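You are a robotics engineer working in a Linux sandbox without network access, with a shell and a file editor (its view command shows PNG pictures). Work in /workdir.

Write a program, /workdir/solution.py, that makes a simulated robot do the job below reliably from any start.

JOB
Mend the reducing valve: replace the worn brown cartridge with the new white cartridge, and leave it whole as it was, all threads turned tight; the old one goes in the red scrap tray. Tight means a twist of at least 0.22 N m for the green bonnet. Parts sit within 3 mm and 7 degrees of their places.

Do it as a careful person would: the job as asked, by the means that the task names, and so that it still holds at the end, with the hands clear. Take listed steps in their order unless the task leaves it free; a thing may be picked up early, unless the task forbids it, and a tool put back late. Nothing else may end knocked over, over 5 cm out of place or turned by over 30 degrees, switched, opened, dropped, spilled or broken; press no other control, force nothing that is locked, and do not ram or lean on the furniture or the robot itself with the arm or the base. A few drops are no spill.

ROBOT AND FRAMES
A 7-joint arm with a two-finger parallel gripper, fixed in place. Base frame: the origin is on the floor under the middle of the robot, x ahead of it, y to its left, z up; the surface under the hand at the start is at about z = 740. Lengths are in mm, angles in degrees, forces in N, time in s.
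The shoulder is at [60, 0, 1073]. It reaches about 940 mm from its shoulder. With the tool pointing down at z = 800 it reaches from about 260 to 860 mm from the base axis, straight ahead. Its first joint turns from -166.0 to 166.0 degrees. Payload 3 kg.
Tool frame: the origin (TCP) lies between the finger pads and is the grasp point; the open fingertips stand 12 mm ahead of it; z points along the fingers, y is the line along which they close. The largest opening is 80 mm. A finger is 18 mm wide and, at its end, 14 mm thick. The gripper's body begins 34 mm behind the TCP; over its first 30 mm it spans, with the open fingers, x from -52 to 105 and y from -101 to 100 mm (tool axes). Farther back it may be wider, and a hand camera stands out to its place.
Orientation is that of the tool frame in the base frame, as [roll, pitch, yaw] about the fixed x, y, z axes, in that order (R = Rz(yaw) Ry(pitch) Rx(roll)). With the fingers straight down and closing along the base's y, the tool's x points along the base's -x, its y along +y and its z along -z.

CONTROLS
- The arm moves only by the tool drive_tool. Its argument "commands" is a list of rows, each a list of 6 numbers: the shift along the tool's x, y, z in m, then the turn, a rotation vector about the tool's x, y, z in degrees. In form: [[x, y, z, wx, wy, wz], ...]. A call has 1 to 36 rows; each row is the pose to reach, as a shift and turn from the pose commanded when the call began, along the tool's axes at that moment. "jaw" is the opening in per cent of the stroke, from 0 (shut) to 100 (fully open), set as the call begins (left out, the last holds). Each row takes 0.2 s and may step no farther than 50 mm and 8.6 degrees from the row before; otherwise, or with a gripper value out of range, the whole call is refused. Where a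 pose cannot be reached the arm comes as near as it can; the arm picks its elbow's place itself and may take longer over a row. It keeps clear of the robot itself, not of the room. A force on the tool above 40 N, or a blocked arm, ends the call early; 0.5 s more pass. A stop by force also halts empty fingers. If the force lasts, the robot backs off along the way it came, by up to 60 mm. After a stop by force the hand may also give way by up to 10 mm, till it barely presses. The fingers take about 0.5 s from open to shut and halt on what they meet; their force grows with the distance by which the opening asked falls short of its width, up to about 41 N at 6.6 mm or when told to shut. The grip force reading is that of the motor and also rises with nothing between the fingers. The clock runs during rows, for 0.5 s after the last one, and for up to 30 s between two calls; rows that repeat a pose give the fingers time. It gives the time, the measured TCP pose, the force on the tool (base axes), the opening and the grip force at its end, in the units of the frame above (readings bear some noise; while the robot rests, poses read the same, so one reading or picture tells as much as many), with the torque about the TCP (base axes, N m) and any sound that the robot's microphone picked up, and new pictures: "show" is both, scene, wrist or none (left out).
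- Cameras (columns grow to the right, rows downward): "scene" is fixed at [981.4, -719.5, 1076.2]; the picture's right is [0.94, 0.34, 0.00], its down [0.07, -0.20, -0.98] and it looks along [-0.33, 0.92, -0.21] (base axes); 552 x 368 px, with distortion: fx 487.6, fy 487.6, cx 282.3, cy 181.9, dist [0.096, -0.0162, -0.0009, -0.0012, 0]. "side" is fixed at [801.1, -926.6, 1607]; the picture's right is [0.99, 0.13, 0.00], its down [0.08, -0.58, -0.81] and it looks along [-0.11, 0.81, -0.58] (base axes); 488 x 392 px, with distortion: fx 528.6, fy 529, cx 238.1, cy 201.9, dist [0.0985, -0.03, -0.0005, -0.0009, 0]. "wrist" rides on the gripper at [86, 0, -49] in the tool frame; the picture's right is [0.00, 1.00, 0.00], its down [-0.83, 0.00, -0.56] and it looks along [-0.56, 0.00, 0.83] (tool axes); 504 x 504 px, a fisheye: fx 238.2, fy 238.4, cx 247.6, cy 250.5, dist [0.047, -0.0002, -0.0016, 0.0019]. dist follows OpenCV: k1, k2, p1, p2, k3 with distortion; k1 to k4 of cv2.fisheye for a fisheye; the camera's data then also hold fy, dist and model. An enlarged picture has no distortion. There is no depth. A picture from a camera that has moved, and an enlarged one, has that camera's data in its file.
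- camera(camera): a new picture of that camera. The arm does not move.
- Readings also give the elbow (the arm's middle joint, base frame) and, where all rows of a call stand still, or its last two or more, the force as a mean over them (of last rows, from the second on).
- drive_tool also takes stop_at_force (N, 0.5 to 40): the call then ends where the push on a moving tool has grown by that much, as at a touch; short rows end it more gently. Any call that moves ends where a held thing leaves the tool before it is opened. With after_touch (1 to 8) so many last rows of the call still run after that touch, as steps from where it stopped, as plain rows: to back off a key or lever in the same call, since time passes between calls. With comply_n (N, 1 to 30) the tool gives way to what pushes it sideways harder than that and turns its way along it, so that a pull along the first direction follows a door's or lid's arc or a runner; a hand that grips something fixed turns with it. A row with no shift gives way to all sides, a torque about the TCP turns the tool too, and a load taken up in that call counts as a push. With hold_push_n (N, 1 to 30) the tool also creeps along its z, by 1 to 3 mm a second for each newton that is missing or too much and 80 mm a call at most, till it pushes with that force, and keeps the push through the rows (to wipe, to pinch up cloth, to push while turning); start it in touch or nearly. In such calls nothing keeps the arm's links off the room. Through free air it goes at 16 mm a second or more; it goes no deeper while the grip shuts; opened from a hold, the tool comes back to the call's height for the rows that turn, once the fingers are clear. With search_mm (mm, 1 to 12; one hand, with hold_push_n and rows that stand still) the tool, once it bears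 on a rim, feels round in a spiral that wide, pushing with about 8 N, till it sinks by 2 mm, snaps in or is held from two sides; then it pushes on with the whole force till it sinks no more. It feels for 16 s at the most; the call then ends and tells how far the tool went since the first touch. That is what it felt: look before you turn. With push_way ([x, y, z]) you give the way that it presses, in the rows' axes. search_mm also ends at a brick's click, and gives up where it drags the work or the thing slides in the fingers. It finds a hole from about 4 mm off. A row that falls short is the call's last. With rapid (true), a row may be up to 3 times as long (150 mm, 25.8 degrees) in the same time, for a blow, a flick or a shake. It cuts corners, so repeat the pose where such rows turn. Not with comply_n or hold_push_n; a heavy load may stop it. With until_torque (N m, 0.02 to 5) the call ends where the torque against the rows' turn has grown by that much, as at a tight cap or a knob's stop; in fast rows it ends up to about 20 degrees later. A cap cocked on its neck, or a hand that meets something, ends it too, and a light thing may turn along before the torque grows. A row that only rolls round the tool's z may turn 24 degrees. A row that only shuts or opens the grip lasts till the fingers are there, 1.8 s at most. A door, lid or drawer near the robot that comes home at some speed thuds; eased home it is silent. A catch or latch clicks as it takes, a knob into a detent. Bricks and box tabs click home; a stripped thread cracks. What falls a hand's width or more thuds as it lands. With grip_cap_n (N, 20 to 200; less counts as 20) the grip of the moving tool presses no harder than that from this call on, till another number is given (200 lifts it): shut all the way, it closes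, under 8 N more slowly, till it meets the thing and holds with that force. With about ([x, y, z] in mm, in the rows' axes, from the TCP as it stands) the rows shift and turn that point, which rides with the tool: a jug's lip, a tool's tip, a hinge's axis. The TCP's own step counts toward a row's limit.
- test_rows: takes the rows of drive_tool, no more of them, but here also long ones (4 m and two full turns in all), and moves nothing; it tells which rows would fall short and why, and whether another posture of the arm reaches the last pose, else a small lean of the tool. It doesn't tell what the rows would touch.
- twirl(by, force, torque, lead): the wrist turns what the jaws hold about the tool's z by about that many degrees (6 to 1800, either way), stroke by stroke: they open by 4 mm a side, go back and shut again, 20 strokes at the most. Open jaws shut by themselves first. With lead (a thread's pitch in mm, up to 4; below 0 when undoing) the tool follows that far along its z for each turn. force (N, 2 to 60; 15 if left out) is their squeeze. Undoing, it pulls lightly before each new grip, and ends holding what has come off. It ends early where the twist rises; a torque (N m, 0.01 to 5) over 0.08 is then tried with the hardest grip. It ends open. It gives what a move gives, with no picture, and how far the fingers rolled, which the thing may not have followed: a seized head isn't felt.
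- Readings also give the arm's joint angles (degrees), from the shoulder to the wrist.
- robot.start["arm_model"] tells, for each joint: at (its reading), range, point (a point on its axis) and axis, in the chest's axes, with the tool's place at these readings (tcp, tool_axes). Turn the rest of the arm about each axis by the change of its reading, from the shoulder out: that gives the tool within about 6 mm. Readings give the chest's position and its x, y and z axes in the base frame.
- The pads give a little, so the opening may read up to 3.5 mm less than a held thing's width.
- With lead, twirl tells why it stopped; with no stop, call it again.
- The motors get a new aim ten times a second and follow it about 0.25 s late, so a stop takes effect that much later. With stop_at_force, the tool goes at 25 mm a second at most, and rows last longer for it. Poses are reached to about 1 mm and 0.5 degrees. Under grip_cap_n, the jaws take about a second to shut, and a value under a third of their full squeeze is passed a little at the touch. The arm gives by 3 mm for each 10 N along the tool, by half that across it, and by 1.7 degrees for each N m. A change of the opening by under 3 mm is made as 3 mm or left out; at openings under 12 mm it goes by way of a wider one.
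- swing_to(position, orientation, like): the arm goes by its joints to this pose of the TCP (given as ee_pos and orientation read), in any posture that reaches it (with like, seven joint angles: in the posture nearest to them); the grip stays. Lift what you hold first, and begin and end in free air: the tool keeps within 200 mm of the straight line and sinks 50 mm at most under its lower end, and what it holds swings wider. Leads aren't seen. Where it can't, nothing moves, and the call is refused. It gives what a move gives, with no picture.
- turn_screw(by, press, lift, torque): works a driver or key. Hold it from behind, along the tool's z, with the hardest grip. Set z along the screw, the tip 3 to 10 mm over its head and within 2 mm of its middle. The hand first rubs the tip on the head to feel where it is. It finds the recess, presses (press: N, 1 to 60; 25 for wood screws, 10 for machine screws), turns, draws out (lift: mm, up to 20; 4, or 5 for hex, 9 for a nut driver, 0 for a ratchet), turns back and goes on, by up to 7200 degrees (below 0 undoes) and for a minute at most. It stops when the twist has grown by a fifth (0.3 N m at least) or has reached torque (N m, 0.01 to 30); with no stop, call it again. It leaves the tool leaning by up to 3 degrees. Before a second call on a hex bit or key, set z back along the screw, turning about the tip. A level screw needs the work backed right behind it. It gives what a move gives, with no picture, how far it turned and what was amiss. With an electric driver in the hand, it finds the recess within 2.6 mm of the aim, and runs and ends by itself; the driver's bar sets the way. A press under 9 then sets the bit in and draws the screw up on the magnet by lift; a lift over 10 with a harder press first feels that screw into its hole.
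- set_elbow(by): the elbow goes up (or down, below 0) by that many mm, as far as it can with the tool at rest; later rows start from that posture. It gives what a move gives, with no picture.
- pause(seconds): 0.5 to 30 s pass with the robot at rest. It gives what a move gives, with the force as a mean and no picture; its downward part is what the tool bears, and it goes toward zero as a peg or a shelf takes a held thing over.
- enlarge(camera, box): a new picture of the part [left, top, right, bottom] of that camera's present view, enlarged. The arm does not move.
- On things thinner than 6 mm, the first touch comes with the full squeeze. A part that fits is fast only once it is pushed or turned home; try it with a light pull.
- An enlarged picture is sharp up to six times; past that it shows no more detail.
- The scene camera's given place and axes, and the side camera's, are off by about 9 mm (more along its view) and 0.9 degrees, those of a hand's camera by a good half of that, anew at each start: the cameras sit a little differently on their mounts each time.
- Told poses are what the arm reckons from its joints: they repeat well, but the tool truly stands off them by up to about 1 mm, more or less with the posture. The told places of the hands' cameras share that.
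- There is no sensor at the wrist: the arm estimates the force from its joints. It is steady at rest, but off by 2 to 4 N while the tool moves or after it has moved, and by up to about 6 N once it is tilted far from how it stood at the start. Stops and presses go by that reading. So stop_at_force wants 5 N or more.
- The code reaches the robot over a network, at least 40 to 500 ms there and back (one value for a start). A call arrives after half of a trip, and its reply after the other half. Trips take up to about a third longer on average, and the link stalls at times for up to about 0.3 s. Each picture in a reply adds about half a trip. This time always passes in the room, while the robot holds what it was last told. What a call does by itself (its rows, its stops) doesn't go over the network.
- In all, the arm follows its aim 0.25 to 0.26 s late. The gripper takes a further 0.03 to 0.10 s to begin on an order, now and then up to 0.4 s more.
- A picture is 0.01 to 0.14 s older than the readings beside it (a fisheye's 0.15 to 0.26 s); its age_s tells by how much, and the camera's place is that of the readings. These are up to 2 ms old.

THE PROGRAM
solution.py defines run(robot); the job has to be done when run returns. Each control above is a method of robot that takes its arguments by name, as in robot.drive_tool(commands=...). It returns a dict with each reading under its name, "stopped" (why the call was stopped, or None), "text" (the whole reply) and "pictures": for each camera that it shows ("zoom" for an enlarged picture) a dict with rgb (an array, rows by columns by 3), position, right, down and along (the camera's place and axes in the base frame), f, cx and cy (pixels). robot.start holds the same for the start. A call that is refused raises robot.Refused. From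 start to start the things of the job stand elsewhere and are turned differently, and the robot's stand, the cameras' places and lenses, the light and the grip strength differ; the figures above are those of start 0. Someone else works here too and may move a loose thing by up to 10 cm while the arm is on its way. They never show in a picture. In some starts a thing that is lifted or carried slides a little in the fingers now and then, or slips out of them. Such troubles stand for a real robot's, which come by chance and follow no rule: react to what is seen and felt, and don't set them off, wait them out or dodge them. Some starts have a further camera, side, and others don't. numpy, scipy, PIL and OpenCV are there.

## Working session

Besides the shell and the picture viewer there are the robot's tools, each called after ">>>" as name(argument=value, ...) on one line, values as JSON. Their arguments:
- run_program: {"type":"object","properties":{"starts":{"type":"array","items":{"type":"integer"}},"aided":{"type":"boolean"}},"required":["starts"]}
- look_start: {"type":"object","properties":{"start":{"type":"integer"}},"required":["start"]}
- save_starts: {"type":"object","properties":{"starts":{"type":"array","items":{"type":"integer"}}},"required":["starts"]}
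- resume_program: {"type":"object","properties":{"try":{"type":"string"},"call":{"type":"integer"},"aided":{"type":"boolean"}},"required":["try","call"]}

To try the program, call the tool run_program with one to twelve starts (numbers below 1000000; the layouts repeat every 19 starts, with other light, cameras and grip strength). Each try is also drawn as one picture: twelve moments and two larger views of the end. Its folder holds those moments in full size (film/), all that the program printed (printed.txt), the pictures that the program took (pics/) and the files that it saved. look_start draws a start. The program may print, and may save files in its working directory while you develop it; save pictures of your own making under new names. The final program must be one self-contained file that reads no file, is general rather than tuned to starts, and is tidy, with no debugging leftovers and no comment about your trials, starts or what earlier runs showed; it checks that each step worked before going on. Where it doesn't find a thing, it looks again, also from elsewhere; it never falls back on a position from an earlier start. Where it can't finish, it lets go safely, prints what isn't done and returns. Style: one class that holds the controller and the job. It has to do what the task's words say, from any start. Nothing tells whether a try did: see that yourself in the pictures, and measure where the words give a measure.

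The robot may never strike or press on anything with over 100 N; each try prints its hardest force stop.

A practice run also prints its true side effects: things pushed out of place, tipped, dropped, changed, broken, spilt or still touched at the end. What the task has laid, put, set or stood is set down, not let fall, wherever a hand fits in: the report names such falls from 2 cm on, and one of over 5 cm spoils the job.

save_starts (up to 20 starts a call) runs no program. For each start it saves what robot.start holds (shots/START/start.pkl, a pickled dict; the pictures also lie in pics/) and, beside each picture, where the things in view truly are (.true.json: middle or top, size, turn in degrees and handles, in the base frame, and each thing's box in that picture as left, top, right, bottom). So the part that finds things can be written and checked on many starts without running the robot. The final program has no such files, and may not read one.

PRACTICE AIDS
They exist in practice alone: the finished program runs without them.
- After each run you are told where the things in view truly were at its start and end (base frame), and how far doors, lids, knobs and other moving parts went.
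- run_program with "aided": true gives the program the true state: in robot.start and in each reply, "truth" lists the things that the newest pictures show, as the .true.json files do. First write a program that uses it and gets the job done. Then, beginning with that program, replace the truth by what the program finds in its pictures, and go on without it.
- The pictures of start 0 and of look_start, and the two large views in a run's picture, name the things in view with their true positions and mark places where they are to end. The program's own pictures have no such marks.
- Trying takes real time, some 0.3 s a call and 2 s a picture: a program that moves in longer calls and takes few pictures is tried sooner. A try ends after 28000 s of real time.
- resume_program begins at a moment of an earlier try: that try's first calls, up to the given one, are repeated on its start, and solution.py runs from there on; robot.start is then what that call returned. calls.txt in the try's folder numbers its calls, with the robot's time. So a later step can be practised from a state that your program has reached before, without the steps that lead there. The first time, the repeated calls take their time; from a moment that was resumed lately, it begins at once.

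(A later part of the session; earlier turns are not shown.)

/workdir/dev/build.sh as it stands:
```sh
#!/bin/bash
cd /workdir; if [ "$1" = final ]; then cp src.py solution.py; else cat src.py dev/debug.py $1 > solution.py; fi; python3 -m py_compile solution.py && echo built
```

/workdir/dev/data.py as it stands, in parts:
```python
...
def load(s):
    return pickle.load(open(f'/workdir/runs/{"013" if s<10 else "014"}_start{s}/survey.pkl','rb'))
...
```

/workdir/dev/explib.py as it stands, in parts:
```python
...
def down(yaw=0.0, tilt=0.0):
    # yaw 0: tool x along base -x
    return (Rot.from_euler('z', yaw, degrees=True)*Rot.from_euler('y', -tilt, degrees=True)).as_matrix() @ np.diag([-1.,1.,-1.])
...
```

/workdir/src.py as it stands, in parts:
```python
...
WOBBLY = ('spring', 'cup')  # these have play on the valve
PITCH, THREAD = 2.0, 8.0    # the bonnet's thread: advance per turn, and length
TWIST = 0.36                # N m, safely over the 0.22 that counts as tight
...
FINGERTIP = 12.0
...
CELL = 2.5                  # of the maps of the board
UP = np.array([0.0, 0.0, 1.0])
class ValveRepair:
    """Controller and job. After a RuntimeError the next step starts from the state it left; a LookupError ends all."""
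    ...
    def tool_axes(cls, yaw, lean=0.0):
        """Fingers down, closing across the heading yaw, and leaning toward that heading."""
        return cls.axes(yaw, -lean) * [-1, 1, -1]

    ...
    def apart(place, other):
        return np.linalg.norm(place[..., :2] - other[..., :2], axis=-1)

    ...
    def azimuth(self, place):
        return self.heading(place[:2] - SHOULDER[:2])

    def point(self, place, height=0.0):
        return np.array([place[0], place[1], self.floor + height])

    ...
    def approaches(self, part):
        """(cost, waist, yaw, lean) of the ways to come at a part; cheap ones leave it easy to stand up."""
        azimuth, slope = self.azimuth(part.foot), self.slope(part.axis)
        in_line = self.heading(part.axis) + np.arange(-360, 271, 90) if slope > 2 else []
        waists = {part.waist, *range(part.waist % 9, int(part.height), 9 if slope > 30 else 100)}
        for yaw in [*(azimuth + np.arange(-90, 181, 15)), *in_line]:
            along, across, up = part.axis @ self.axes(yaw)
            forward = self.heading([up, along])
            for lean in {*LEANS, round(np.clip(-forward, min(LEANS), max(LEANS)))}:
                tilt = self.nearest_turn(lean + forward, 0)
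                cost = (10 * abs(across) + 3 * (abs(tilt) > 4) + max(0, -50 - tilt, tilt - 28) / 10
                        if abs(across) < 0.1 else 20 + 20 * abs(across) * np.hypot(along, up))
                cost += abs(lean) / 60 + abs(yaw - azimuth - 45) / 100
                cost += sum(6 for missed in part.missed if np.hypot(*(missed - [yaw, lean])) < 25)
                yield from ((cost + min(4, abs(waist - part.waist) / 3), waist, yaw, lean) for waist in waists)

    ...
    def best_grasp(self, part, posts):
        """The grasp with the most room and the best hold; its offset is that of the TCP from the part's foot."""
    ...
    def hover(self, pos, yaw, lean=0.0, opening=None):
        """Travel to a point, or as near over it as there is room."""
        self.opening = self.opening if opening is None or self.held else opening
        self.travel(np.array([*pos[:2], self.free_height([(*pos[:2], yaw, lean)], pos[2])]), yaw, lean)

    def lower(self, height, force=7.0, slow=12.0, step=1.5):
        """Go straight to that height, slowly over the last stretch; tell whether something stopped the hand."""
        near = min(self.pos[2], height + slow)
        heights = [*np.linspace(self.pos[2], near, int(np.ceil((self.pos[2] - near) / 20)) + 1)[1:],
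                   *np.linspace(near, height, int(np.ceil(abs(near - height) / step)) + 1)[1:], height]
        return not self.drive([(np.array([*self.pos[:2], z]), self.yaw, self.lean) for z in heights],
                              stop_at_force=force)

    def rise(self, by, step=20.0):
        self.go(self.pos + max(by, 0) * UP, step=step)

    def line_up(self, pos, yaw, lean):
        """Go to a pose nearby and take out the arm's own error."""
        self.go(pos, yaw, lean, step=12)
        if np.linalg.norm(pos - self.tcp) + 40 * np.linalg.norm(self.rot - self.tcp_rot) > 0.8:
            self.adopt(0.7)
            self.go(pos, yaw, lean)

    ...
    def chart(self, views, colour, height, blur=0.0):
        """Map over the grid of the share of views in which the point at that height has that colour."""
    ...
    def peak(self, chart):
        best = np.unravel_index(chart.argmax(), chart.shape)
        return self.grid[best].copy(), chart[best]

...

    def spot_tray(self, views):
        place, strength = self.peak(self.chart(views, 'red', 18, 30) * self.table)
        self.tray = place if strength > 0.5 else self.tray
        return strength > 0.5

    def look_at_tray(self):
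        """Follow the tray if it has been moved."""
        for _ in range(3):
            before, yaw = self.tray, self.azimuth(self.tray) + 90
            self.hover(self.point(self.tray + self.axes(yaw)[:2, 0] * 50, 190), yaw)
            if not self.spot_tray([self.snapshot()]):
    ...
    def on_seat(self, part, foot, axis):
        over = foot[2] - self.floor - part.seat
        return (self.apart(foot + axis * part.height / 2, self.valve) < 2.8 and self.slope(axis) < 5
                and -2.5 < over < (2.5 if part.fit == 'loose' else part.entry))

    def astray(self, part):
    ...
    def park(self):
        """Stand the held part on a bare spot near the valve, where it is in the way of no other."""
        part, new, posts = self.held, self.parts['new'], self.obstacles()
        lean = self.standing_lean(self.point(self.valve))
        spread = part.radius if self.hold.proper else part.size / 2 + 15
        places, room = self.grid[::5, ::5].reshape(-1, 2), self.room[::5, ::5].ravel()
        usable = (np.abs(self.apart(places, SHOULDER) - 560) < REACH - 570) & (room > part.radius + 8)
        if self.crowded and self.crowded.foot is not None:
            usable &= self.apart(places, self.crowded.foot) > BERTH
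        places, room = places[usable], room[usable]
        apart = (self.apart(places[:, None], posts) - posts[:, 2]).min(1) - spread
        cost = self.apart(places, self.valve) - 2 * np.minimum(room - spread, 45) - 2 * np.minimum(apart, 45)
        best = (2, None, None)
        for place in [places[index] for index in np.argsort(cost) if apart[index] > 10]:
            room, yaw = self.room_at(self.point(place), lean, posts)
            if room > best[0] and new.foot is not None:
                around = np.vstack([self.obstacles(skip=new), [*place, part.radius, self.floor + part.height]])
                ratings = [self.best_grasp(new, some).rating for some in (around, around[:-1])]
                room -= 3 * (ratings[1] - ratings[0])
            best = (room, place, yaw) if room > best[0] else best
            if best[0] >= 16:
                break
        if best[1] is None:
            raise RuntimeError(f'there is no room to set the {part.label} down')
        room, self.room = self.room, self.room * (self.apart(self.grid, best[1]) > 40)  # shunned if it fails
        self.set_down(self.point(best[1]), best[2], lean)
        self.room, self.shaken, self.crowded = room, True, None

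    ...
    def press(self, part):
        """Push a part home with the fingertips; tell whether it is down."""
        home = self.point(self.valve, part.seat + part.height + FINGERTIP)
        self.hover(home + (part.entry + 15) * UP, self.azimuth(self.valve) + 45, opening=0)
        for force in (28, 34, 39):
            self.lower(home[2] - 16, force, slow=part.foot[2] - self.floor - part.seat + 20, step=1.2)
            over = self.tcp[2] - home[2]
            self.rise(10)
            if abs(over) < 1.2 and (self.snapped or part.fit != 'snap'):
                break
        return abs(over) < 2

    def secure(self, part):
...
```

```bash
cd /workdir; sed -i "s/    j.table=np.unpackbits.*/    j.table=(np.unpackbits(D['table'])[:j.grid[...,0].size].reshape(j.grid.shape[:2])>0) if 'table' in D else j.apart(j.grid,j.valve)<420/" dev/trayev.py; python3 dev/trayev.py
```

```text
029_start37 |   2 0.93 /   0 16669 |   2 0.93 /   1 15694 
029_start38 |   2 0.92 /   2 15969 |   1 0.93 /   1 15688 |  22 0.72 /   4 15691 |  24 0.70 /   2 15347 |  30 0.71 /   5 17328 
029_start39 |   4 0.92 /   2 16356 |   3 0.93 /   2 15544 
029_start40 |   3 0.92 /   1 16275 |   4 0.93 /   3 15450 
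029_start41 |   3 0.93 /   2 16188 |   2 0.93 /   1 15688 |  27 0.70 /   2 15347 |  27 0.73 /   1 16550 |  56 0.44 /  55  4128 
029_start42 |   5 0.93 /   2 16397 |   2 0.93 /   1 15644 
029_start43 |   6 0.92 /   2 17034 |   0 0.93 /   0 15741 
029_start44 |   4 0.92 /   6 16897 |   3 0.93 /   2 15716 |  21 0.70 /   6 15984 |  28 0.74 /   7 17688 | 226 0.21 / 227  1197 
029_start45 |   1 0.92 /   4 16638 |   2 0.93 /   1 15784 
029_start46 |   4 0.93 /   3 16966 |   1 0.93 /   1 15981 
029_start47 |   1 0.92 /   2 16178 |   2 0.93 /   1 15653 
029_start48 |   0 0.93 /   4 16750 |   0 0.93 /   0 15734 
036_start74 |   1 0.92 /   2 16184 |   1 0.93 /   2 15638 |  24 0.68 /   2 15588 |  24 0.68 /   3 15528 
036_start75 |   4 0.93 /   2 16525 |   2 0.93 /   2 15738 |  25 0.70 /   2 15791 |  25 0.69 /   3 15606 
036_start76 |   2 0.93 /   1 16397 |   3 0.93 /   2 15884 |  26 0.69 /   2 15872 |  24 0.69 /   3 15816 
036_start77 |   3 0.92 /   3 16522 |   3 0.93 /   2 15628 |  26 0.70 /   2 15619 |  24 0.70 /   3 15512 
036_start78 |   2 0.92 /   3 15984 |   3 0.93 /   2 15603 |  27 0.69 /   2 15716 |  25 0.68 /   2 15616 
036_start79 |   3 0.92 /   0 15975 |   2 0.93 /   1 15728 |  27 0.69 /   1 15747 |  25 0.69 /   2 15675 
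036_start80 |   3 0.92 /   2 16097 |   4 0.93 /   3 15481 |  25 0.69 /   2 15662 |  23 0.70 /   4 15453 
036_start81 |   3 0.92 /   3 16791 |   2 0.93 /   2 15653 |  24 0.69 /   2 15769 |  22 0.69 /   4 15653 
036_start82 |   3 0.92 /   2 16956 |   1 0.93 /   1 15819 |  27 0.68 /   0 15569 |  25 0.68 /   2 15584 
036_start83 |   4 0.92 /   4 16044 |   4 0.93 /   2 15700 |  25 0.70 /   2 15703 |  23 0.70 /   3 15712 
036_start84 |   1 0.92 /   3 16544 |   2 0.93 /   1 15772 |  26 0.70 /   1 15638 |  24 0.70 /   2 15675 |  24 0.70 /   2 15638 
036_start85 |   5 0.93 /   3 16341 |   2 0.93 /   2 15797 |  28 0.69 /   2 15847 |  26 0.69 /   3 15872 
```

```bash
cd /workdir; python3 - <<'EOF'
s=open('src.py').read()
def rep(a,b):
    global s
    assert s.count(a)==1,(a,s.count(a)); s=s.replace(a,b)
rep('''    def spot_tray(self, views):
        place, strength = self.peak(self.chart(views, 'red', 18, 30) * self.table)
        self.tray = place if strength > 0.5 else self.tray
        return strength > 0.5
''','''    def spot_tray(self, views):
        """Find the middle of the tray by its outline, as what lies in it hides some of its red."""
        red = np.uint8(self.chart(views, 'red', 18, 3) * self.table > 0.5)
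        for outline in cv2.findContours(red, cv2.RETR_EXTERNAL, cv2.CHAIN_APPROX_SIMPLE)[0]:
            patch = cv2.moments(cv2.convexHull(outline))
            if patch['m00'] * CELL ** 2 > 11000:
                self.tray = self.grid[0, 0] + CELL * np.array([patch['m01'], patch['m10']]) / patch['m00']
                return True
        return False
''')
rep("cost = (10 * abs(across) + 3 * (abs(tilt) > 4)","cost = (10 * abs(across) + 5 * (abs(tilt) > 4)")
rep('''            if room > best[0] and new.foot is not None:
''','''            if room > best[0] and not self.hold.proper:  # it has to be taken again, with upright fingers
                grasp = self.best_grasp(Record(**{**vars(part), 'foot': self.point(place), 'axis': UP}), posts)
                room = min(room, max(3, grasp.rating + 6))
            if room > best[0] and new.foot is not None:
''')
rep('''        over = foot[2] - self.floor - part.seat
        return (self.apart(foot + axis * part.height / 2, self.valve) < 2.8 and self.slope(axis) < 5
                and -2.5''','''        over = foot[2] - self.floor - part.seat
        aside, slope = (4, 9) if part.fit == 'push' else (2.8, 5)  # the cartridge is levelled as it is pressed home
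        return (self.apart(foot + axis * part.height / 2, self.valve) < aside and self.slope(axis) < slope
                and -2.5''')
rep('''        """Push a part home with the fingertips; tell whether it is down."""
        home = self.point(self.valve, part.seat + part.height + FINGERTIP)
        self.hover(home + (part.entry + 15) * UP, self.azimuth(self.valve) + 45, opening=0)
        for force in (28, 34, 39):
            self.lower(home[2] - 16, force, slow=part.foot[2] - self.floor - part.seat + 20, step=1.2)
            over = self.tcp[2] - home[2]
            self.rise(10)
            if abs(over) < 1.2 and (self.snapped or part.fit != 'snap'):
                break
        return abs(over) < 2
''','''        """Push a part home with the fingertips, the cartridge crosswise on its flange; tell whether it is down."""
        face, opening, cross = (FLANGE, 35, 90) if part.fit == 'push' else (part.height, 0, 0)
        home, over = self.point(self.valve, part.seat + face + FINGERTIP), part.foot[2] - self.floor - part.seat
        for force, turn in ((28, 0), (34, cross), (39, 0)):
            self.hover(home + (over + 15) * UP, self.azimuth(self.valve) + 45 + turn, opening=opening)
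            self.line_up(self.pos, self.yaw, 0.0)
            self.lower(home[2] - 16, force, slow=over + 20, step=1.2)
            over = self.tcp[2] - home[2]
            self.rise(10)
            if abs(over) < 1.2 and (turn if cross else self.snapped):
                break
        return abs(over) < 2
''')
rep('''PITCH, THREAD = 2.0, 8.0 ''','''FLANGE = 27.0               # height of the cartridge's flange over its foot
PITCH, THREAD = 2.0, 8.0 ''')
open('src.py','w').write(s)
EOF
awk 'length>120' src.py
cat > dev/g74c.py <<'EOF'
import sys,pickle,json,glob,time; sys.path.insert(0,'/workdir')
import numpy as np, src, cv2
from src import *
np.set_printoptions(precision=1,suppress=True,linewidth=200)
j=ValveRepair.__new__(ValveRepair); j.__dict__.update(pickle.load(open('dev/state74.pkl','rb')))
s=j.parts['spring']; s.foot=None; j.held=s; j.opening=24
j.set_down=lambda *a: print('set_down',a)
for lean in (-35,15,28,0,-90,90):
    rot=j.tool_axes(0,lean); j.hold=Record(foot=np.array([0,0,-29.])@rot,axis=UP@rot,lean=lean,proper=lean==0)
    t=time.time(); j.park(); print(time.time()-t)
EOF
python3 dev/g74c.py
```

```text
set_down (array([450. , 275. , 749.2]), np.float64(170.18874313200394), np.float64(-35.0))
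0.6988272666931152
set_down (array([462.5, 275. , 749.2]), np.float64(64.34205394350414), np.float64(15.0))
0.3910543918609619
set_down (array([462.5, 275. , 749.2]), np.float64(64.34205394350414), np.float64(28.0))
0.4600691795349121
set_down (array([787.5, 225. , 749.2]), np.float64(77.18570614422477), np.float64(0.0))
0.019421815872192383
set_down (array([462.5, 275. , 749.2]), np.float64(4.3420539435041405), np.float64(0.0))
0.5259864330291748
set_down (array([462.5, 275. , 749.2]), np.float64(184.34205394350414), np.float64(0.0))
0.23549532890319824
```

```bash
cd /workdir; dev/build.sh
```

```text
built
```

>>> run_program(starts=[74,82,84,86,87,88,89,90,91,92,93,94], aided=true)

```text
start 74: the program ran to its end; ended at 817 s after 378 calls; force stops 0; side effects: none; picture: runs/038_start74/film.png
truly, at the start (base frame, mm): reducing valve body middle [682.0, 154.0, 788.0], turned -36.0 degrees; white cartridge middle [830.0, 205.0, 775.0], turned 154.0 degrees; yellow scale ring middle [682.0, 154.0, 898.0], turned -36.0 degrees; green bonnet middle [682.0, 154.0, 864.0], turned -36.0 degrees; red setting knob middle [682.0, 154.0, 913.0], turned -36.0 degrees; red scrap tray top [532.0, 389.0, 753.0], turned -41.0 degrees
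truly, at the end (base frame, mm): reducing valve body middle [682.0, 154.0, 788.0], turned -36.0 degrees; white cartridge middle [683.0, 154.0, 829.0], turned 137.0 degrees; yellow scale ring middle [682.0, 154.0, 898.0], turned -36.0 degrees; green bonnet middle [682.0, 154.0, 864.0], turned -101.0 degrees; red setting knob middle [682.0, 154.0, 913.0], turned -36.0 degrees; worn brown cartridge middle [532.0, 391.0, 779.0], turned -10.0 degrees; red scrap tray top [532.0, 389.0, 753.0], turned -41.0 degrees; grey kitting board middle [797.0, 282.0, 744.0], turned -41.0 degrees; red scrap tray middle [532.0, 389.0, 764.0], turned -41.0 degrees; leaflet middle [752.0, 533.0, 882.0], turned -41.0 degrees
Done: the new cartridge is in, the valve is whole and tight, and the worn one is in the tray.

start 82: the program ran to its end; ended at 748 s after 366 calls; force stops 0; side effects: none; picture: runs/038_start82/film.png
truly, at the start (base frame, mm): reducing valve body middle [644.0, 431.0, 788.0], turned -31.0 degrees; white cartridge middle [742.0, 253.0, 775.0], turned 8.0 degrees; yellow scale ring middle [644.0, 431.0, 898.0], turned -31.0 degrees; green bonnet middle [644.0, 431.0, 864.0], turned -31.0 degrees; red setting knob middle [644.0, 431.0, 913.0], turned -31.0 degrees; red scrap tray top [447.0, 537.0, 753.0], turned -42.0 degrees
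truly, at the end (base frame, mm): reducing valve body middle [644.0, 431.0, 788.0], turned -31.0 degrees; white cartridge middle [645.0, 432.0, 829.0], turned 23.0 degrees; yellow scale ring middle [644.0, 431.0, 898.0], turned -1.0 degrees; green bonnet middle [644.0, 431.0, 864.0], turned -105.0 degrees; red setting knob middle [644.0, 431.0, 913.0], turned -46.0 degrees; worn brown cartridge middle [447.0, 538.0, 779.0], turned -13.0 degrees; red scrap tray top [447.0, 537.0, 753.0], turned -42.0 degrees; grey kitting board middle [710.0, 425.0, 744.0], turned -42.0 degrees; leaflet middle [670.0, 677.0, 882.0], turned -42.0 degrees; red scrap tray middle [447.0, 537.0, 764.0], turned -42.0 degrees
Done: the new cartridge is in, the valve is whole and tight, and the worn one is in the tray.

start 84: the program ran to its end; ended at 741 s after 372 calls; force stops 0; side effects: none; picture: runs/038_start84/film.png
truly, at the start (base frame, mm): reducing valve body middle [644.0, 222.0, 788.0], turned -52.0 degrees; white cartridge middle [741.0, 330.0, 775.0], turned -82.0 degrees; yellow scale ring middle [644.0, 222.0, 898.0], turned -52.0 degrees; green bonnet middle [644.0, 222.0, 864.0], turned -52.0 degrees; red setting knob middle [644.0, 222.0, 913.0], turned -52.0 degrees; red scrap tray top [514.0, 448.0, 753.0], turned -47.0 degrees; red scrap tray middle [514.0, 448.0, 764.0], turned -47.0 degrees
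truly, at the end (base frame, mm): reducing valve body middle [644.0, 222.0, 788.0], turned -52.0 degrees; white cartridge middle [645.0, 222.0, 829.0], turned -89.0 degrees; yellow scale ring middle [645.0, 222.0, 898.0], turned -112.0 degrees; green bonnet middle [644.0, 222.0, 864.0], turned -118.0 degrees; red setting knob middle [644.0, 222.0, 913.0], turned -52.0 degrees; worn brown cartridge middle [513.0, 449.0, 779.0], turned -28.0 degrees; red scrap tray top [514.0, 448.0, 753.0], turned -47.0 degrees; grey kitting board middle [767.0, 315.0, 744.0], turned -47.0 degrees; red scrap tray middle [514.0, 448.0, 764.0], turned -47.0 degrees; leaflet middle [747.0, 570.0, 882.0], turned -47.0 degrees
Done: the new cartridge is in, the valve is whole and tight, and the worn one is in the tray.

start 86: the program ran to its end; ended at 871 s after 368 calls; force stops 0; side effects: none; picture: runs/038_start86/film.png
truly, at the start (base frame, mm): reducing valve body middle [669.0, 294.0, 788.0], turned -36.0 degrees; white cartridge middle [785.0, 55.0, 775.0], turned 0.0 degrees; yellow scale ring middle [669.0, 294.0, 898.0], turned -36.0 degrees; green bonnet middle [669.0, 294.0, 864.0], turned -36.0 degrees; red setting knob middle [669.0, 294.0, 913.0], turned -36.0 degrees; red scrap tray top [443.0, 499.0, 753.0], turned -45.0 degrees
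truly, at the end (base frame, mm): reducing valve body middle [669.0, 294.0, 788.0], turned -36.0 degrees; white cartridge middle [670.0, 294.0, 829.0], turned 53.0 degrees; yellow scale ring middle [669.0, 294.0, 898.0], turned -36.0 degrees; green bonnet middle [669.0, 294.0, 864.0], turned -118.0 degrees; red setting knob middle [669.0, 294.0, 913.0], turned -35.0 degrees; worn brown cartridge middle [442.0, 501.0, 779.0], turned -9.0 degrees; red scrap tray top [443.0, 500.0, 753.0], turned -45.0 degrees; grey kitting board middle [702.0, 377.0, 744.0], turned -45.0 degrees; leaflet middle [671.0, 630.0, 882.0], turned -45.0 degrees; red scrap tray middle [443.0, 500.0, 764.0], turned -45.0 degrees
Done: the new cartridge is in, the valve is whole and tight, and the worn one is in the tray.

start 87: the program ran to its end; ended at 761 s after 366 calls; force stops 0; side effects: none; picture: runs/038_start87/film.png
truly, at the start (base frame, mm): reducing valve body middle [712.0, 182.0, 788.0], turned -54.0 degrees; white cartridge middle [788.0, 286.0, 775.0], turned -149.0 degrees; yellow scale ring middle [712.0, 182.0, 898.0], turned -54.0 degrees; green bonnet middle [712.0, 182.0, 864.0], turned -54.0 degrees; red setting knob middle [712.0, 182.0, 913.0], turned -54.0 degrees; red scrap tray top [561.0, 439.0, 753.0], turned -47.0 degrees
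truly, at the end (base frame, mm): reducing valve body middle [712.0, 182.0, 788.0], turned -54.0 degrees; white cartridge middle [713.0, 183.0, 829.0], turned -157.0 degrees; yellow scale ring middle [712.0, 182.0, 898.0], turned -130.0 degrees; green bonnet middle [712.0, 182.0, 864.0], turned -113.0 degrees; red setting knob middle [712.0, 182.0, 913.0], turned 66.0 degrees; worn brown cartridge middle [560.0, 441.0, 779.0], turned -28.0 degrees; red scrap tray top [561.0, 439.0, 753.0], turned -47.0 degrees; grey kitting board middle [815.0, 307.0, 744.0], turned -47.0 degrees; red scrap tray middle [561.0, 439.0, 764.0], turned -47.0 degrees; leaflet middle [793.0, 562.0, 882.0], turned -47.0 degrees
Done: the new cartridge is in, the valve is whole and tight, and the worn one is in the tray.

start 88: the program ran to its end; ended at 838 s after 398 calls; force stops 1, the hardest at 58 N; side effects: none; picture: runs/038_start88/film.png
truly, at the start (base frame, mm): reducing valve body middle [702.0, 194.0, 788.0], turned -75.0 degrees; white cartridge middle [803.0, -10.0, 775.0], turned 9.0 degrees; yellow scale ring middle [702.0, 194.0, 898.0], turned -75.0 degrees; green bonnet middle [702.0, 194.0, 864.0], turned -75.0 degrees; red setting knob middle [702.0, 194.0, 913.0], turned -75.0 degrees; red scrap tray top [474.0, 404.0, 753.0], turned -44.0 degrees
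truly, at the end (base frame, mm): reducing valve body middle [703.0, 194.0, 788.0], turned -75.0 degrees; white cartridge middle [703.0, 194.0, 829.0], turned 24.0 degrees; yellow scale ring middle [702.0, 194.0, 898.0], turned -74.0 degrees; green bonnet middle [703.0, 194.0, 864.0], turned -147.0 degrees; red setting knob middle [703.0, 194.0, 913.0], turned -75.0 degrees; worn brown cartridge middle [476.0, 405.0, 779.0], turned -75.0 degrees; red scrap tray top [475.0, 404.0, 753.0], turned -44.0 degrees; grey kitting board middle [735.0, 284.0, 744.0], turned -44.0 degrees; leaflet middle [701.0, 538.0, 882.0], turned -44.0 degrees; red scrap tray middle [475.0, 404.0, 764.0], turned -44.0 degrees
Setback: the worn cartridge slipped.
Done: the new cartridge is in, the valve is whole and tight, and the worn one is in the tray.

start 89: the program ran to its end; ended at 857 s after 405 calls; force stops 0; side effects: none; picture: runs/038_start89/film.png
truly, at the start (base frame, mm): reducing valve body middle [709.0, 205.0, 788.0], turned -53.0 degrees; white cartridge middle [853.0, 111.0, 775.0], turned 24.0 degrees; yellow scale ring middle [709.0, 205.0, 898.0], turned -53.0 degrees; green bonnet middle [709.0, 205.0, 864.0], turned -53.0 degrees; red setting knob middle [709.0, 205.0, 913.0], turned -53.0 degrees; red scrap tray top [491.0, 414.0, 753.0], turned -47.0 degrees; red scrap tray middle [491.0, 414.0, 764.0], turned -47.0 degrees
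truly, at the end (base frame, mm): reducing valve body middle [709.0, 205.0, 788.0], turned -53.0 degrees; white cartridge middle [710.0, 205.0, 829.0], turned 19.0 degrees; yellow scale ring middle [710.0, 205.0, 898.0], turned -53.0 degrees; green bonnet middle [709.0, 205.0, 864.0], turned -129.0 degrees; red setting knob middle [709.0, 205.0, 913.0], turned -52.0 degrees; worn brown cartridge middle [491.0, 417.0, 779.0], turned -26.0 degrees; red scrap tray top [491.0, 414.0, 753.0], turned -47.0 degrees; grey kitting board middle [744.0, 281.0, 744.0], turned -47.0 degrees; leaflet middle [725.0, 535.0, 882.0], turned -47.0 degrees; red scrap tray middle [491.0, 414.0, 764.0], turned -47.0 degrees
Setback: the spring cup is not at its place.
Done: the new cartridge is in, the valve is whole and tight, and the worn one is in the tray.

start 90: the program ran to its end; ended at 841 s after 391 calls; force stops 0; side effects: none; picture: runs/038_start90/film.png
truly, at the start (base frame, mm): reducing valve body middle [629.0, 142.0, 788.0], turned -41.0 degrees; white cartridge middle [836.0, 93.0, 775.0], turned -22.0 degrees; yellow scale ring middle [629.0, 142.0, 898.0], turned -41.0 degrees; green bonnet middle [629.0, 142.0, 864.0], turned -41.0 degrees; red setting knob middle [629.0, 142.0, 913.0], turned -41.0 degrees; red scrap tray top [470.0, 362.0, 753.0], turned -47.0 degrees
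truly, at the end (base frame, mm): reducing valve body middle [629.0, 142.0, 788.0], turned -41.0 degrees; white cartridge middle [630.0, 142.0, 829.0], turned -16.0 degrees; yellow scale ring middle [629.0, 143.0, 898.0], turned -44.0 degrees; green bonnet middle [629.0, 142.0, 864.0], turned -114.0 degrees; red setting knob middle [629.0, 142.0, 913.0], turned -26.0 degrees; worn brown cartridge middle [470.0, 364.0, 779.0], turned -14.0 degrees; red scrap tray top [470.0, 362.0, 753.0], turned -47.0 degrees; grey kitting board middle [724.0, 232.0, 744.0], turned -47.0 degrees; red scrap tray middle [470.0, 362.0, 764.0], turned -47.0 degrees; leaflet middle [702.0, 486.0, 882.0], turned -47.0 degrees
Setback: the slip ring is not at its place.
Done: the new cartridge is in, the valve is whole and tight, and the worn one is in the tray.

start 91: the program ran to its end; ended at 1053 s after 423 calls; force stops 0; side effects: none; picture: runs/038_start91/film.png
truly, at the start (base frame, mm): reducing valve body middle [633.0, 269.0, 788.0], turned -77.0 degrees; white cartridge middle [717.0, 26.0, 775.0], turned 51.0 degrees; yellow scale ring middle [633.0, 269.0, 898.0], turned -77.0 degrees; green bonnet middle [633.0, 269.0, 864.0], turned -77.0 degrees; red setting knob middle [633.0, 269.0, 913.0], turned -77.0 degrees; red scrap tray top [456.0, 418.0, 753.0], turned -44.0 degrees
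truly, at the end (base frame, mm): reducing valve body middle [633.0, 269.0, 788.0], turned -77.0 degrees; white cartridge middle [634.0, 269.0, 829.0], turned 70.0 degrees; yellow scale ring middle [633.0, 268.0, 898.0], turned -107.0 degrees; green bonnet middle [633.0, 269.0, 864.0], turned -151.0 degrees; red setting knob middle [633.0, 269.0, 913.0], turned 134.0 degrees; worn brown cartridge middle [457.0, 420.0, 779.0], turned -56.0 degrees; red scrap tray top [456.0, 418.0, 753.0], turned -44.0 degrees; grey kitting board middle [717.0, 299.0, 744.0], turned -44.0 degrees; leaflet middle [683.0, 552.0, 882.0], turned -44.0 degrees; red scrap tray middle [456.0, 418.0, 764.0], turned -44.0 degrees
Done: the new cartridge is in, the valve is whole and tight, and the worn one is in the tray.

start 92: the program ran to its end; ended at 785 s after 388 calls; force stops 0; side effects: none; picture: runs/038_start92/film.png
truly, at the start (base frame, mm): reducing valve body middle [667.0, 210.0, 788.0], turned -77.0 degrees; white cartridge middle [858.0, -72.0, 775.0], turned 75.0 degrees; yellow scale ring middle [667.0, 210.0, 898.0], turned -77.0 degrees; green bonnet middle [667.0, 210.0, 864.0], turned -77.0 degrees; red setting knob middle [667.0, 210.0, 913.0], turned -77.0 degrees; red scrap tray top [536.0, 390.0, 753.0], turned -48.0 degrees
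truly, at the end (base frame, mm): reducing valve body middle [667.0, 210.0, 788.0], turned -77.0 degrees; white cartridge middle [668.0, 210.0, 829.0], turned 103.0 degrees; yellow scale ring middle [668.0, 210.0, 898.0], turned 149.0 degrees; green bonnet middle [667.0, 210.0, 864.0], turned -152.0 degrees; red setting knob middle [667.0, 210.0, 913.0], turned -77.0 degrees; worn brown cartridge middle [535.0, 393.0, 779.0], turned -55.0 degrees; red scrap tray top [536.0, 390.0, 753.0], turned -48.0 degrees; grey kitting board middle [787.0, 254.0, 744.0], turned -48.0 degrees; red scrap tray middle [536.0, 390.0, 764.0], turned -48.0 degrees; leaflet middle [770.0, 509.0, 882.0], turned -48.0 degrees
Done: the new cartridge is in, the valve is whole and tight, and the worn one is in the tray.

start 93: the program ran to its end; ended at 1030 s after 414 calls; force stops 1, the hardest at 40 N; side effects: none; picture: runs/038_start93/film.png
truly, at the start (base frame, mm): reducing valve body middle [682.0, 154.0, 788.0], turned -36.0 degrees; white cartridge middle [830.0, 205.0, 775.0], turned 154.0 degrees; yellow scale ring middle [682.0, 154.0, 898.0], turned -36.0 degrees; green bonnet middle [682.0, 154.0, 864.0], turned -36.0 degrees; red setting knob middle [682.0, 154.0, 913.0], turned -36.0 degrees; red scrap tray top [532.0, 389.0, 753.0], turned -41.0 degrees
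truly, at the end (base frame, mm): reducing valve body middle [682.0, 154.0, 788.0], turned -36.0 degrees; white cartridge middle [683.0, 154.0, 829.0], turned 138.0 degrees; yellow scale ring middle [682.0, 155.0, 898.0], turned -36.0 degrees; green bonnet middle [682.0, 154.0, 864.0], turned -99.0 degrees; red setting knob middle [682.0, 154.0, 913.0], turned 50.0 degrees; worn brown cartridge middle [533.0, 390.0, 779.0], turned -10.0 degrees; red scrap tray top [532.0, 389.0, 753.0], turned -41.0 degrees; grey kitting board middle [798.0, 282.0, 744.0], turned -41.0 degrees; red scrap tray middle [532.0, 389.0, 764.0], turned -41.0 degrees; leaflet middle [752.0, 533.0, 882.0], turned -41.0 degrees
Setback: the setting knob is not at its place.
Done: the new cartridge is in, the valve is whole and tight, and the worn one is in the tray.

start 94: the program ran to its end; ended at 968 s after 453 calls; force stops 0; side effects: none; picture: runs/038_start94/film.png
truly, at the start (base frame, mm): reducing valve body middle [658.0, 261.0, 788.0], turned -47.0 degrees; white cartridge middle [730.0, 55.0, 775.0], turned -173.0 degrees; yellow scale ring middle [658.0, 261.0, 898.0], turned -47.0 degrees; green bonnet middle [658.0, 261.0, 864.0], turned -47.0 degrees; red setting knob middle [658.0, 261.0, 913.0], turned -47.0 degrees; red scrap tray top [446.0, 481.0, 753.0], turned -49.0 degrees; grey kitting board middle [694.0, 338.0, 744.0], turned -49.0 degrees; red scrap tray middle [446.0, 481.0, 764.0], turned -49.0 degrees
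truly, at the end (base frame, mm): reducing valve body middle [658.0, 261.0, 788.0], turned -47.0 degrees; white cartridge middle [659.0, 261.0, 829.0], turned -155.0 degrees; yellow scale ring middle [658.0, 261.0, 898.0], turned -44.0 degrees; green bonnet middle [658.0, 261.0, 864.0], turned -122.0 degrees; red setting knob middle [658.0, 261.0, 913.0], turned -48.0 degrees; worn brown cartridge middle [446.0, 483.0, 779.0], turned -16.0 degrees; red scrap tray top [446.0, 481.0, 753.0], turned -49.0 degrees; grey kitting board middle [694.0, 338.0, 744.0], turned -49.0 degrees; leaflet middle [684.0, 593.0, 882.0], turned -49.0 degrees; red scrap tray middle [446.0, 481.0, 764.0], turned -49.0 degrees
Setback: the spring slipped.
Done: the new cartridge is in, the valve is whole and tight, and the worn one is in the tray.
```

```bash
cd /workdir; cp src.py dev/src_v2g.py; for d in runs/038_*; do echo "$d: $(grep -E ' (PICK|PARK|SEAT|FIND|PRESS|SURVEY|LET_GO) ?' $d/log.txt | awk '{print $3 ":" $4}' | sed 's/PICK/P/; s/PARK:/k/; s/SEAT/S/; s/FIND/F/; s/PRESS/Pr/' | tr '\n' ' ' | sed 's/F:new P:knob k P:scale k P:bonnet k P:cup k P:spring k P:slip k P:worn/APART/; s/P:slip S:slip F:slip P:spring S:spring F:spring P:cup S:cup F:cup P:bonnet S:bonnet F:bonnet P:scale S:scale F:scale P:knob S:knob F:knob Pr:knob/REST/')"; done; for d in runs/038_*; do echo "$d $(awk '/PRESS new/{f=1} /PICK/{f=0} f&&/drive/{print}' $d/log.txt | sed -E 's/.*\} [0-9]+ \[([^]]*)\].*/\1/' | tr '\n' '|') slip: $(grep ' pose slip' $d/log.txt | tail -1 | sed -E 's/.*true//; s/ERR.*//')"; done
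```

```text
runs/038_start74: APART P:new k P:new S:new F:new Pr:new REST 
runs/038_start82: APART P:new S:new F:new Pr:new REST 
runs/038_start84: APART P:new S:new F:new Pr:new REST 
runs/038_start86: APART P:new S:new F:new Pr:new REST 
runs/038_start87: APART P:new S:new F:new Pr:new REST 
runs/038_start88: APART LET_GO: F:worn SURVEY: P:worn P:new S:new F:new Pr:new REST 
runs/038_start89: APART P:new k P:new S:new F:new Pr:new P:slip S:slip F:slip P:spring S:spring F:spring P:cup F:cup SURVEY: F:spring P:cup S:cup F:cup P:bonnet S:bonnet F:bonnet P:scale S:scale F:scale P:knob S:knob F:knob Pr:knob 
runs/038_start90: APART P:new S:new F:new Pr:new P:slip F:slip SURVEY: REST 
runs/038_start91: F:new SURVEY: P:knob k P:scale k P:bonnet k P:cup k P:spring k P:slip k P:worn P:new S:new F:new Pr:new REST 
runs/038_start92: APART P:new k P:new S:new F:new P:new S:new F:new Pr:new REST 
runs/038_start93: APART P:new k P:new S:new F:new Pr:new P:slip S:slip F:slip P:spring S:spring F:spring P:cup S:cup F:cup P:bonnet S:bonnet F:bonnet P:scale S:scale F:scale P:knob F:knob SURVEY: P:knob k P:knob S:knob F:knob Pr:knob 
runs/038_start94: APART P:new S:new F:new Pr:new P:slip S:slip F:slip P:spring S:spring LET_GO: F:spring P:spring k F:spring P:spring k P:spring S:spring F:spring SURVEY: P:spring k P:spring S:spring F:spring P:cup S:cup F:cup P:bonnet S:bonnet F:bonnet P:scale S:scale F:scale P:knob S:knob F:knob Pr:knob 
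runs/038_start74 681.5, 153.8, 842.5|682.0, 154.3, 842.3| slip:  [682. 154. 830.] tilt 0 
runs/038_start82 644.6, 430.8, 842.5| slip:  [644. 432. 830.] tilt 0 
runs/038_start84 644.9, 221.2, 842.2|644.9, 221.5, 842.2| slip:  [645. 222. 830.] tilt 0 
runs/038_start86 669.1, 294.3, 842.1|669.8, 295.2, 842.2| slip:  [670. 295. 830.] tilt 0 
runs/038_start87 712.4, 181.7, 842.6|711.8, 183.1, 842.5| slip:  [713. 183. 830.] tilt 0 
runs/038_start88 701.6, 193.6, 842.3|702.4, 193.8, 842.4| slip:  [703. 194. 830.] tilt 0 
runs/038_start89 709.4, 205.0, 842.2|710.1, 204.9, 842.6| slip:  [709. 205. 830.] tilt 0 
runs/038_start90 628.5, 141.5, 842.0|628.7, 141.6, 842.1| slip:  [629. 142. 830.] tilt 0 
runs/038_start91 632.6, 269.2, 842.3|632.4, 269.1, 842.0| slip:  [633. 269. 830.] tilt 0 
runs/038_start92 666.4, 209.8, 841.7|668.2, 211.4, 841.8| slip:  [668. 211. 830.] tilt 0 
runs/038_start93 681.9, 154.0, 842.2|681.8, 153.8, 842.1| slip:  [683. 155. 830.] tilt 0 
runs/038_start94 658.0, 260.4, 841.7|658.7, 260.9, 841.7| slip:  [658. 261. 830.] tilt 0 
```

```bash
cd /workdir; grep -n -i -E "force (on the tool )?(is|was|above|exceed)|over 40|limit" runs/038_start88/log.txt runs/038_start93/log.txt | cut -c1-260; grep -h -o -E "gap [0-9.]+ [0-9.]+ .*" runs/038_*/log.txt | sed -E 's/gap [0-9.]+ [0-9.]+ //; s/[0-9.]+/N/g' | cut -c1-70 | sort | uniq -c | sort -rn | head
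```

```text
runs/038_start88/log.txt:240:386  812    drive {'stop_at_force': 25} 19 [703.3, 195.5, 915.9] [179.9, 0.1, -118.0] F [-0.1, 1.4, 0.6] M [-0.16, -0.34, 0.15] gap 33.0 30.5 in row 15: the force on the tool passed its limit at 58 N (the read ['heard: snap']
runs/038_start93/log.txt:167:275  675    drive {'jaw': 0.0} 1 [824.1, 11.1, 823.2] [180.0, 0.0, -134.0] F [1.1, -2.2, -0.3] M [0.14, 0.08, -0.03] gap 42.6 31.6 in row 1: the force on the tool passed its limit at 40 N (the readi []
    197 in row N: the force on the tool changed by as much as was asked; t []
     84  []
     12 in row N: the torque grew by the amount asked; the commanded pose  []
     12  ['heard: pop']
      9  ['heard: snap']
      3 in row N: the force on the tool changed by as much as was asked; th []
      2 in row N: the force on the tool changed by as much as was asked; t ['h
      1 in row N: the torque grew by the amount asked; the commanded pose i []
      1 in row N: the held thing left the tool; the commanded pose is now t []
      1 in row N: the held thing left the tool; the commanded pose is now  ['h
```

```bash
cd /workdir; for d in runs/028_* runs/029_* runs/036_* runs/038_*; do echo -n "${d:5}: "; awk '/SEAT knob/{f=1} /FIND/{f=0} f&&/drive/{print}' $d/log.txt | sed -E "s/.*\} [0-9]+ \[([^]]*)\].*gap [0-9.]+ [0-9.]+ /\1 /; s/in row [0-9]+: the force on the tool changed[^[]*//; s/in row.*limit//" | tr '\n' '|';  awk '/SEAT knob/{f=1} f&&/ pose knob/{print; exit}' $d/log.txt | sed -E 's/.*true//; s/ERR.*//' | tr '\n' ' ';  awk '/PRESS knob/{f=1} f&&/drive/{print}' $d/log.txt | sed -E "s/.*force': ([0-9]+)\} [0-9]+ \[[^,]*,[^,]*, ([^]]*)\].*gap [0-9.]+ [0-9.]+ /\1:\2 /; s/in row [0-9]+: the force on the tool changed[^[]*//; s/in row.*limit//" | tr '\n' '|'; echo; done; grep -h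 "passed its limit" runs/02[89]*/log.txt runs/03[012368]*/log.txt | cut -c1-250
```

```text
028_start29: 670.5, 295.3, 916.5  ['heard: snap']| [669. 294. 903.] tilt 0  28:935.7 []|
028_start30: 712.6, 183.6, 915.9  ['heard: snap']| [712. 182. 903.] tilt 0  
028_start31: 701.7, 194.2, 915.7 ['heard: snap']| [702. 194. 903.] tilt 0  28:934.9 []|
028_start32: 709.5, 205.4, 916.6  ['heard: snap']| [709. 204. 903.] tilt 0  28:935.4 []|
028_start33: 628.8, 141.4, 915.9 ['heard: snap']| [629. 142. 903.] tilt 0  28:934.6 []|
028_start34: 633.0, 269.4, 915.2 ['heard: snap']| [633. 269. 903.] tilt 0  28:934.5 []|
028_start35: 667.4, 210.3, 916.5  ['heard: snap']| [667. 210. 903.] tilt 0  28:935.3 []|
028_start36: 681.9, 154.0, 916.5 ['heard: snap']| [682. 154. 903.] tilt 0  28:934.5 []|
029_start37: 657.7, 261.5, 915.8  ['heard: snap']| [658. 261. 903.] tilt 0  28:934.2 []|
029_start38: 761.2, 156.4, 915.1 ['heard: snap']| [762. 156. 903.] tilt 0  28:934.0 []|
029_start39: 755.0, 217.8, 917.1  ['heard: snap']| [755. 218. 903.] tilt 0  28:935.6 []|
029_start40: 657.9, 166.8, 916.1 ['heard: snap']| [657. 166. 903.] tilt 0  28:935.4 []|
029_start41: 585.2, 192.1, 915.8 ['heard: snap']| [585. 192. 903.] tilt 0  28:935.2 []|
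029_start42: 525.2, 252.1, 915.7 ['heard: snap']| [525. 252. 903.] tilt 0  28:934.8 []|
029_start43: 734.1, 241.9, 916.0  ['heard: snap']| [734. 241. 903.] tilt 0  
029_start44: 644.0, 432.0, 916.6  ['heard: snap']| [644. 431. 903.] tilt 0  28:935.9 []|
029_start45: 
029_start46: 644.5, 221.4, 916.6  ['heard: snap']| [644. 221. 903.] tilt 0  28:935.4 []|
029_start47: 565.2, 172.6, 916.2 ['heard: snap']| [565. 172. 903.] tilt 0  28:934.8 []|
029_start48:  [669. 294. 904.] tilt 0  28:934.8  ['heard: snap']|
036_start74: 
036_start75:  [658. 262. 904.] tilt 0  28:934.8 ['heard: snap']|
036_start76: 762.8, 156.0, 925.2 []|763.7, 157.3, 925.6 []|762.2, 156.7, 916.8 ['heard: snap']| [762. 156. 903.] tilt 0  28:935.8 []|
036_start77: 754.9, 218.6, 916.2  ['heard: snap']| [755. 218. 903.] tilt 0  28:935.2 []|
036_start78: 657.7, 165.2, 916.7 ['heard: snap']| [657. 166. 903.] tilt 0  28:935.5 []|
036_start79: 585.1, 192.3, 915.7 ['heard: snap']| [585. 192. 903.] tilt 0  28:935.0 []|
036_start80: 654.7, 303.3, 940.8 in row 8: the held thing left the tool; the commanded pose is now t ['heard: thud']|525.8, 253.3, 917.0 ['heard: snap']| [655. 300. 749.] tilt 0  28:935.1 []|
036_start81: 733.4, 243.1, 915.2  ['heard: snap']| [734. 242. 903.] tilt 0  28:934.4 []|
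036_start82: 644.6, 431.6, 916.5  ['heard: snap']| [644. 432. 903.] tilt 0  28:935.6 []|
036_start83: 711.2, 198.4, 916.5 ['heard: snap']| [712. 197. 903.] tilt 0  28:935.4 []|
036_start84: 644.4, 221.8, 915.6 ['heard: snap']| [644. 222. 903.] tilt 0  28:935.1 []|
036_start85: 566.6, 172.8, 924.6 []|566.8, 173.7, 924.9 []|565.2, 172.5, 915.9 ['heard: snap']| [565. 173. 903.] tilt 0  28:935.3 []|
038_start74: 682.3, 154.9, 916.6  ['heard: snap']| [682. 154. 903.] tilt 0  28:935.3 []|
038_start82: 643.8, 430.4, 916.6  ['heard: snap']| [644. 431. 903.] tilt 0  28:935.3 []|
038_start84: 644.2, 221.4, 916.8  ['heard: snap']| [644. 222. 903.] tilt 0  28:935.2 []|
038_start86: 668.7, 294.0, 916.0  ['heard: snap']| [669. 294. 903.] tilt 0  28:935.1 []|
038_start87: 712.5, 183.4, 917.1  ['heard: snap']| [712. 182. 903.] tilt 0  28:935.5 []|
038_start88: 703.3, 195.5, 915.9  at 58 N (the read ['heard: snap']| [703. 194. 903.] tilt 0  
038_start89: 709.5, 206.1, 916.0  ['heard: snap']| [709. 205. 903.] tilt 0  28:935.1 []|
038_start90: 629.1, 141.7, 915.9  ['heard: snap']| [629. 142. 903.] tilt 0  28:935.0 []|
038_start91: 632.7, 268.8, 915.8 ['heard: snap']| [633. 269. 903.] tilt 0  28:934.8 []|
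038_start92: 666.9, 210.0, 915.6  ['heard: snap']| [667. 210. 903.] tilt 0  28:934.5 []|
038_start93: 681.7, 153.8, 916.6 ['heard: snap']| [682. 154. 903.] tilt 0  28:935.2 []|
038_start94: 658.1, 261.6, 915.2  ['heard: snap']| [658. 261. 903.] tilt 0  28:934.6 []|
312  646    drive {'jaw': 0.0} 1 [708.9, 204.9, 892.4] [179.9, -0.2, -12.2] F [0.6, 0.7, -0.1] M [-0.03, 0.29, 0.02] gap 43.2 33.3 in row 1: the force on the tool passed its limit at 40 N (the readi []
336  705    drive {'jaw': 0.0} 1 [709.1, 204.6, 884.9] [179.6, -0.1, -12.7] F [-0.4, 1.1, -0.2] M [-0.07, 0.22, -0.11] gap 43.2 33.8 in row 1: the force on the tool passed its limit at 40 N (the readi []
285  601    drive {'jaw': 0.0} 1 [657.6, 165.6, 892.4] [179.7, -0.2, -14.6] F [-1.5, -2.9, -1.8] M [-0.03, -0.06, 0.16] gap 43.5 35.1 in row 1: the force on the tool passed its limit at 40 N (the readi []
310  602    drive {'jaw': 0.0} 1 [585.3, 191.4, 888.4] [179.7, 0.0, -9.7] F [0.4, -2.4, -1.3] M [0.27, -0.19, -0.15] gap 43.2 31.5 in row 1: the force on the tool passed its limit at 40 N (the readi []
354  855    drive {} 29 [818.9, -44.4, 811.3] [-179.9, -51.7, -32.9] F [-0.9, -1.2, 2.6] M [0.07, 0.05, -0.04] gap 43.1 27.9 in row 26: the force on the tool passed its limit at 49 N (the read []
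179  389    drive {'stop_at_force': 39} 21 [645.9, 220.4, 868.4] [-179.9, -0.1, -114.3] F [-1.8, -0.2, 3.2] M [-0.07, 0.03, 0.03] gap 0.0 0.0 in row 21: the force on the tool passed its limit at 42 N (the read []
336  786    drive {'jaw': 0.0} 1 [625.9, 161.8, 761.8] [180.0, 0.0, -118.8] F [1.6, 0.2, -0.6] M [-0.1, 0.12, 0.09] gap 32.9 28.9 in row 1: the force on the tool passed its limit at 40 N (the readi []
217  638    drive {'stop_at_force': 7.0} 22 [342.8, 327.4, 761.9] [-180.0, 3.0, -130.4] F [-0.4, 0.5, 0.3] M [-0.02, -0.21, 0.0] gap 22.2 32.2 in row 10: the force on the tool passed its limit at 40 N (the read []
392 1142    drive {'stop_at_force': 7.0} 28 [355.6, 346.1, 761.4] [-180.0, 0.3, 49.7] F [0.4, 0.9, 1.6] M [-0.07, -0.19, 0.09] gap 42.9 0.1 in row 28: the force on the tool passed its limit at 40 N (the read []
158  392    drive {'jaw': 0.0} 1 [526.7, 408.7, 781.3] [179.7, -0.1, 175.5] F [1.7, 5.3, 8.5] M [0.01, 0.14, -0.08] gap 21.6 1.8 in row 1: the force on the tool passed its limit at 40 N (the readi []
343  689    drive {'jaw': 0.0} 1 [643.7, 221.4, 888.5] [179.7, 0.0, -9.6] F [0.7, -1.4, -1.9] M [-0.02, 0.16, -0.05] gap 43.6 45.0 in row 1: the force on the tool passed its limit at 40 N (the readi []
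295  620    drive {'jaw': 0.0} 1 [475.3, 374.9, 817.6] [179.7, 0.0, -92.9] F [-0.1, 1.4, 2.3] M [0.13, 0.11, 0.0] gap 43.3 29.1 in row 1: the force on the tool passed its limit at 40 N (the readi []
382  960    drive {'jaw': 0.0} 1 [611.7, 100.7, 817.7] [179.9, -0.2, -125.0] F [1.6, 0.7, -1.0] M [0.07, 0.26, -0.03] gap 43.3 33.3 in row 1: the force on the tool passed its limit at 40 N (the readi []
137  332    drive {'jaw': 0.0} 1 [524.6, 223.1, 817.9] [-179.9, 0.0, -109.2] F [0.1, 1.3, 1.1] M [-0.16, 0.19, 0.1] gap 42.6 31.5 in row 1: the force on the tool passed its limit at 40 N (the readi []
386  812    drive {'stop_at_force': 25} 19 [703.3, 195.5, 915.9] [179.9, 0.1, -118.0] F [-0.1, 1.4, 0.6] M [-0.16, -0.34, 0.15] gap 33.0 30.5 in row 15: the force on the tool passed its limit at 58 N (the read ['heard: snap']
275  675    drive {'jaw': 0.0} 1 [824.1, 11.1, 823.2] [180.0, 0.0, -134.0] F [1.1, -2.2, -0.3] M [0.14, 0.08, -0.03] gap 42.6 31.6 in row 1: the force on the tool passed its limit at 40 N (the readi []
```

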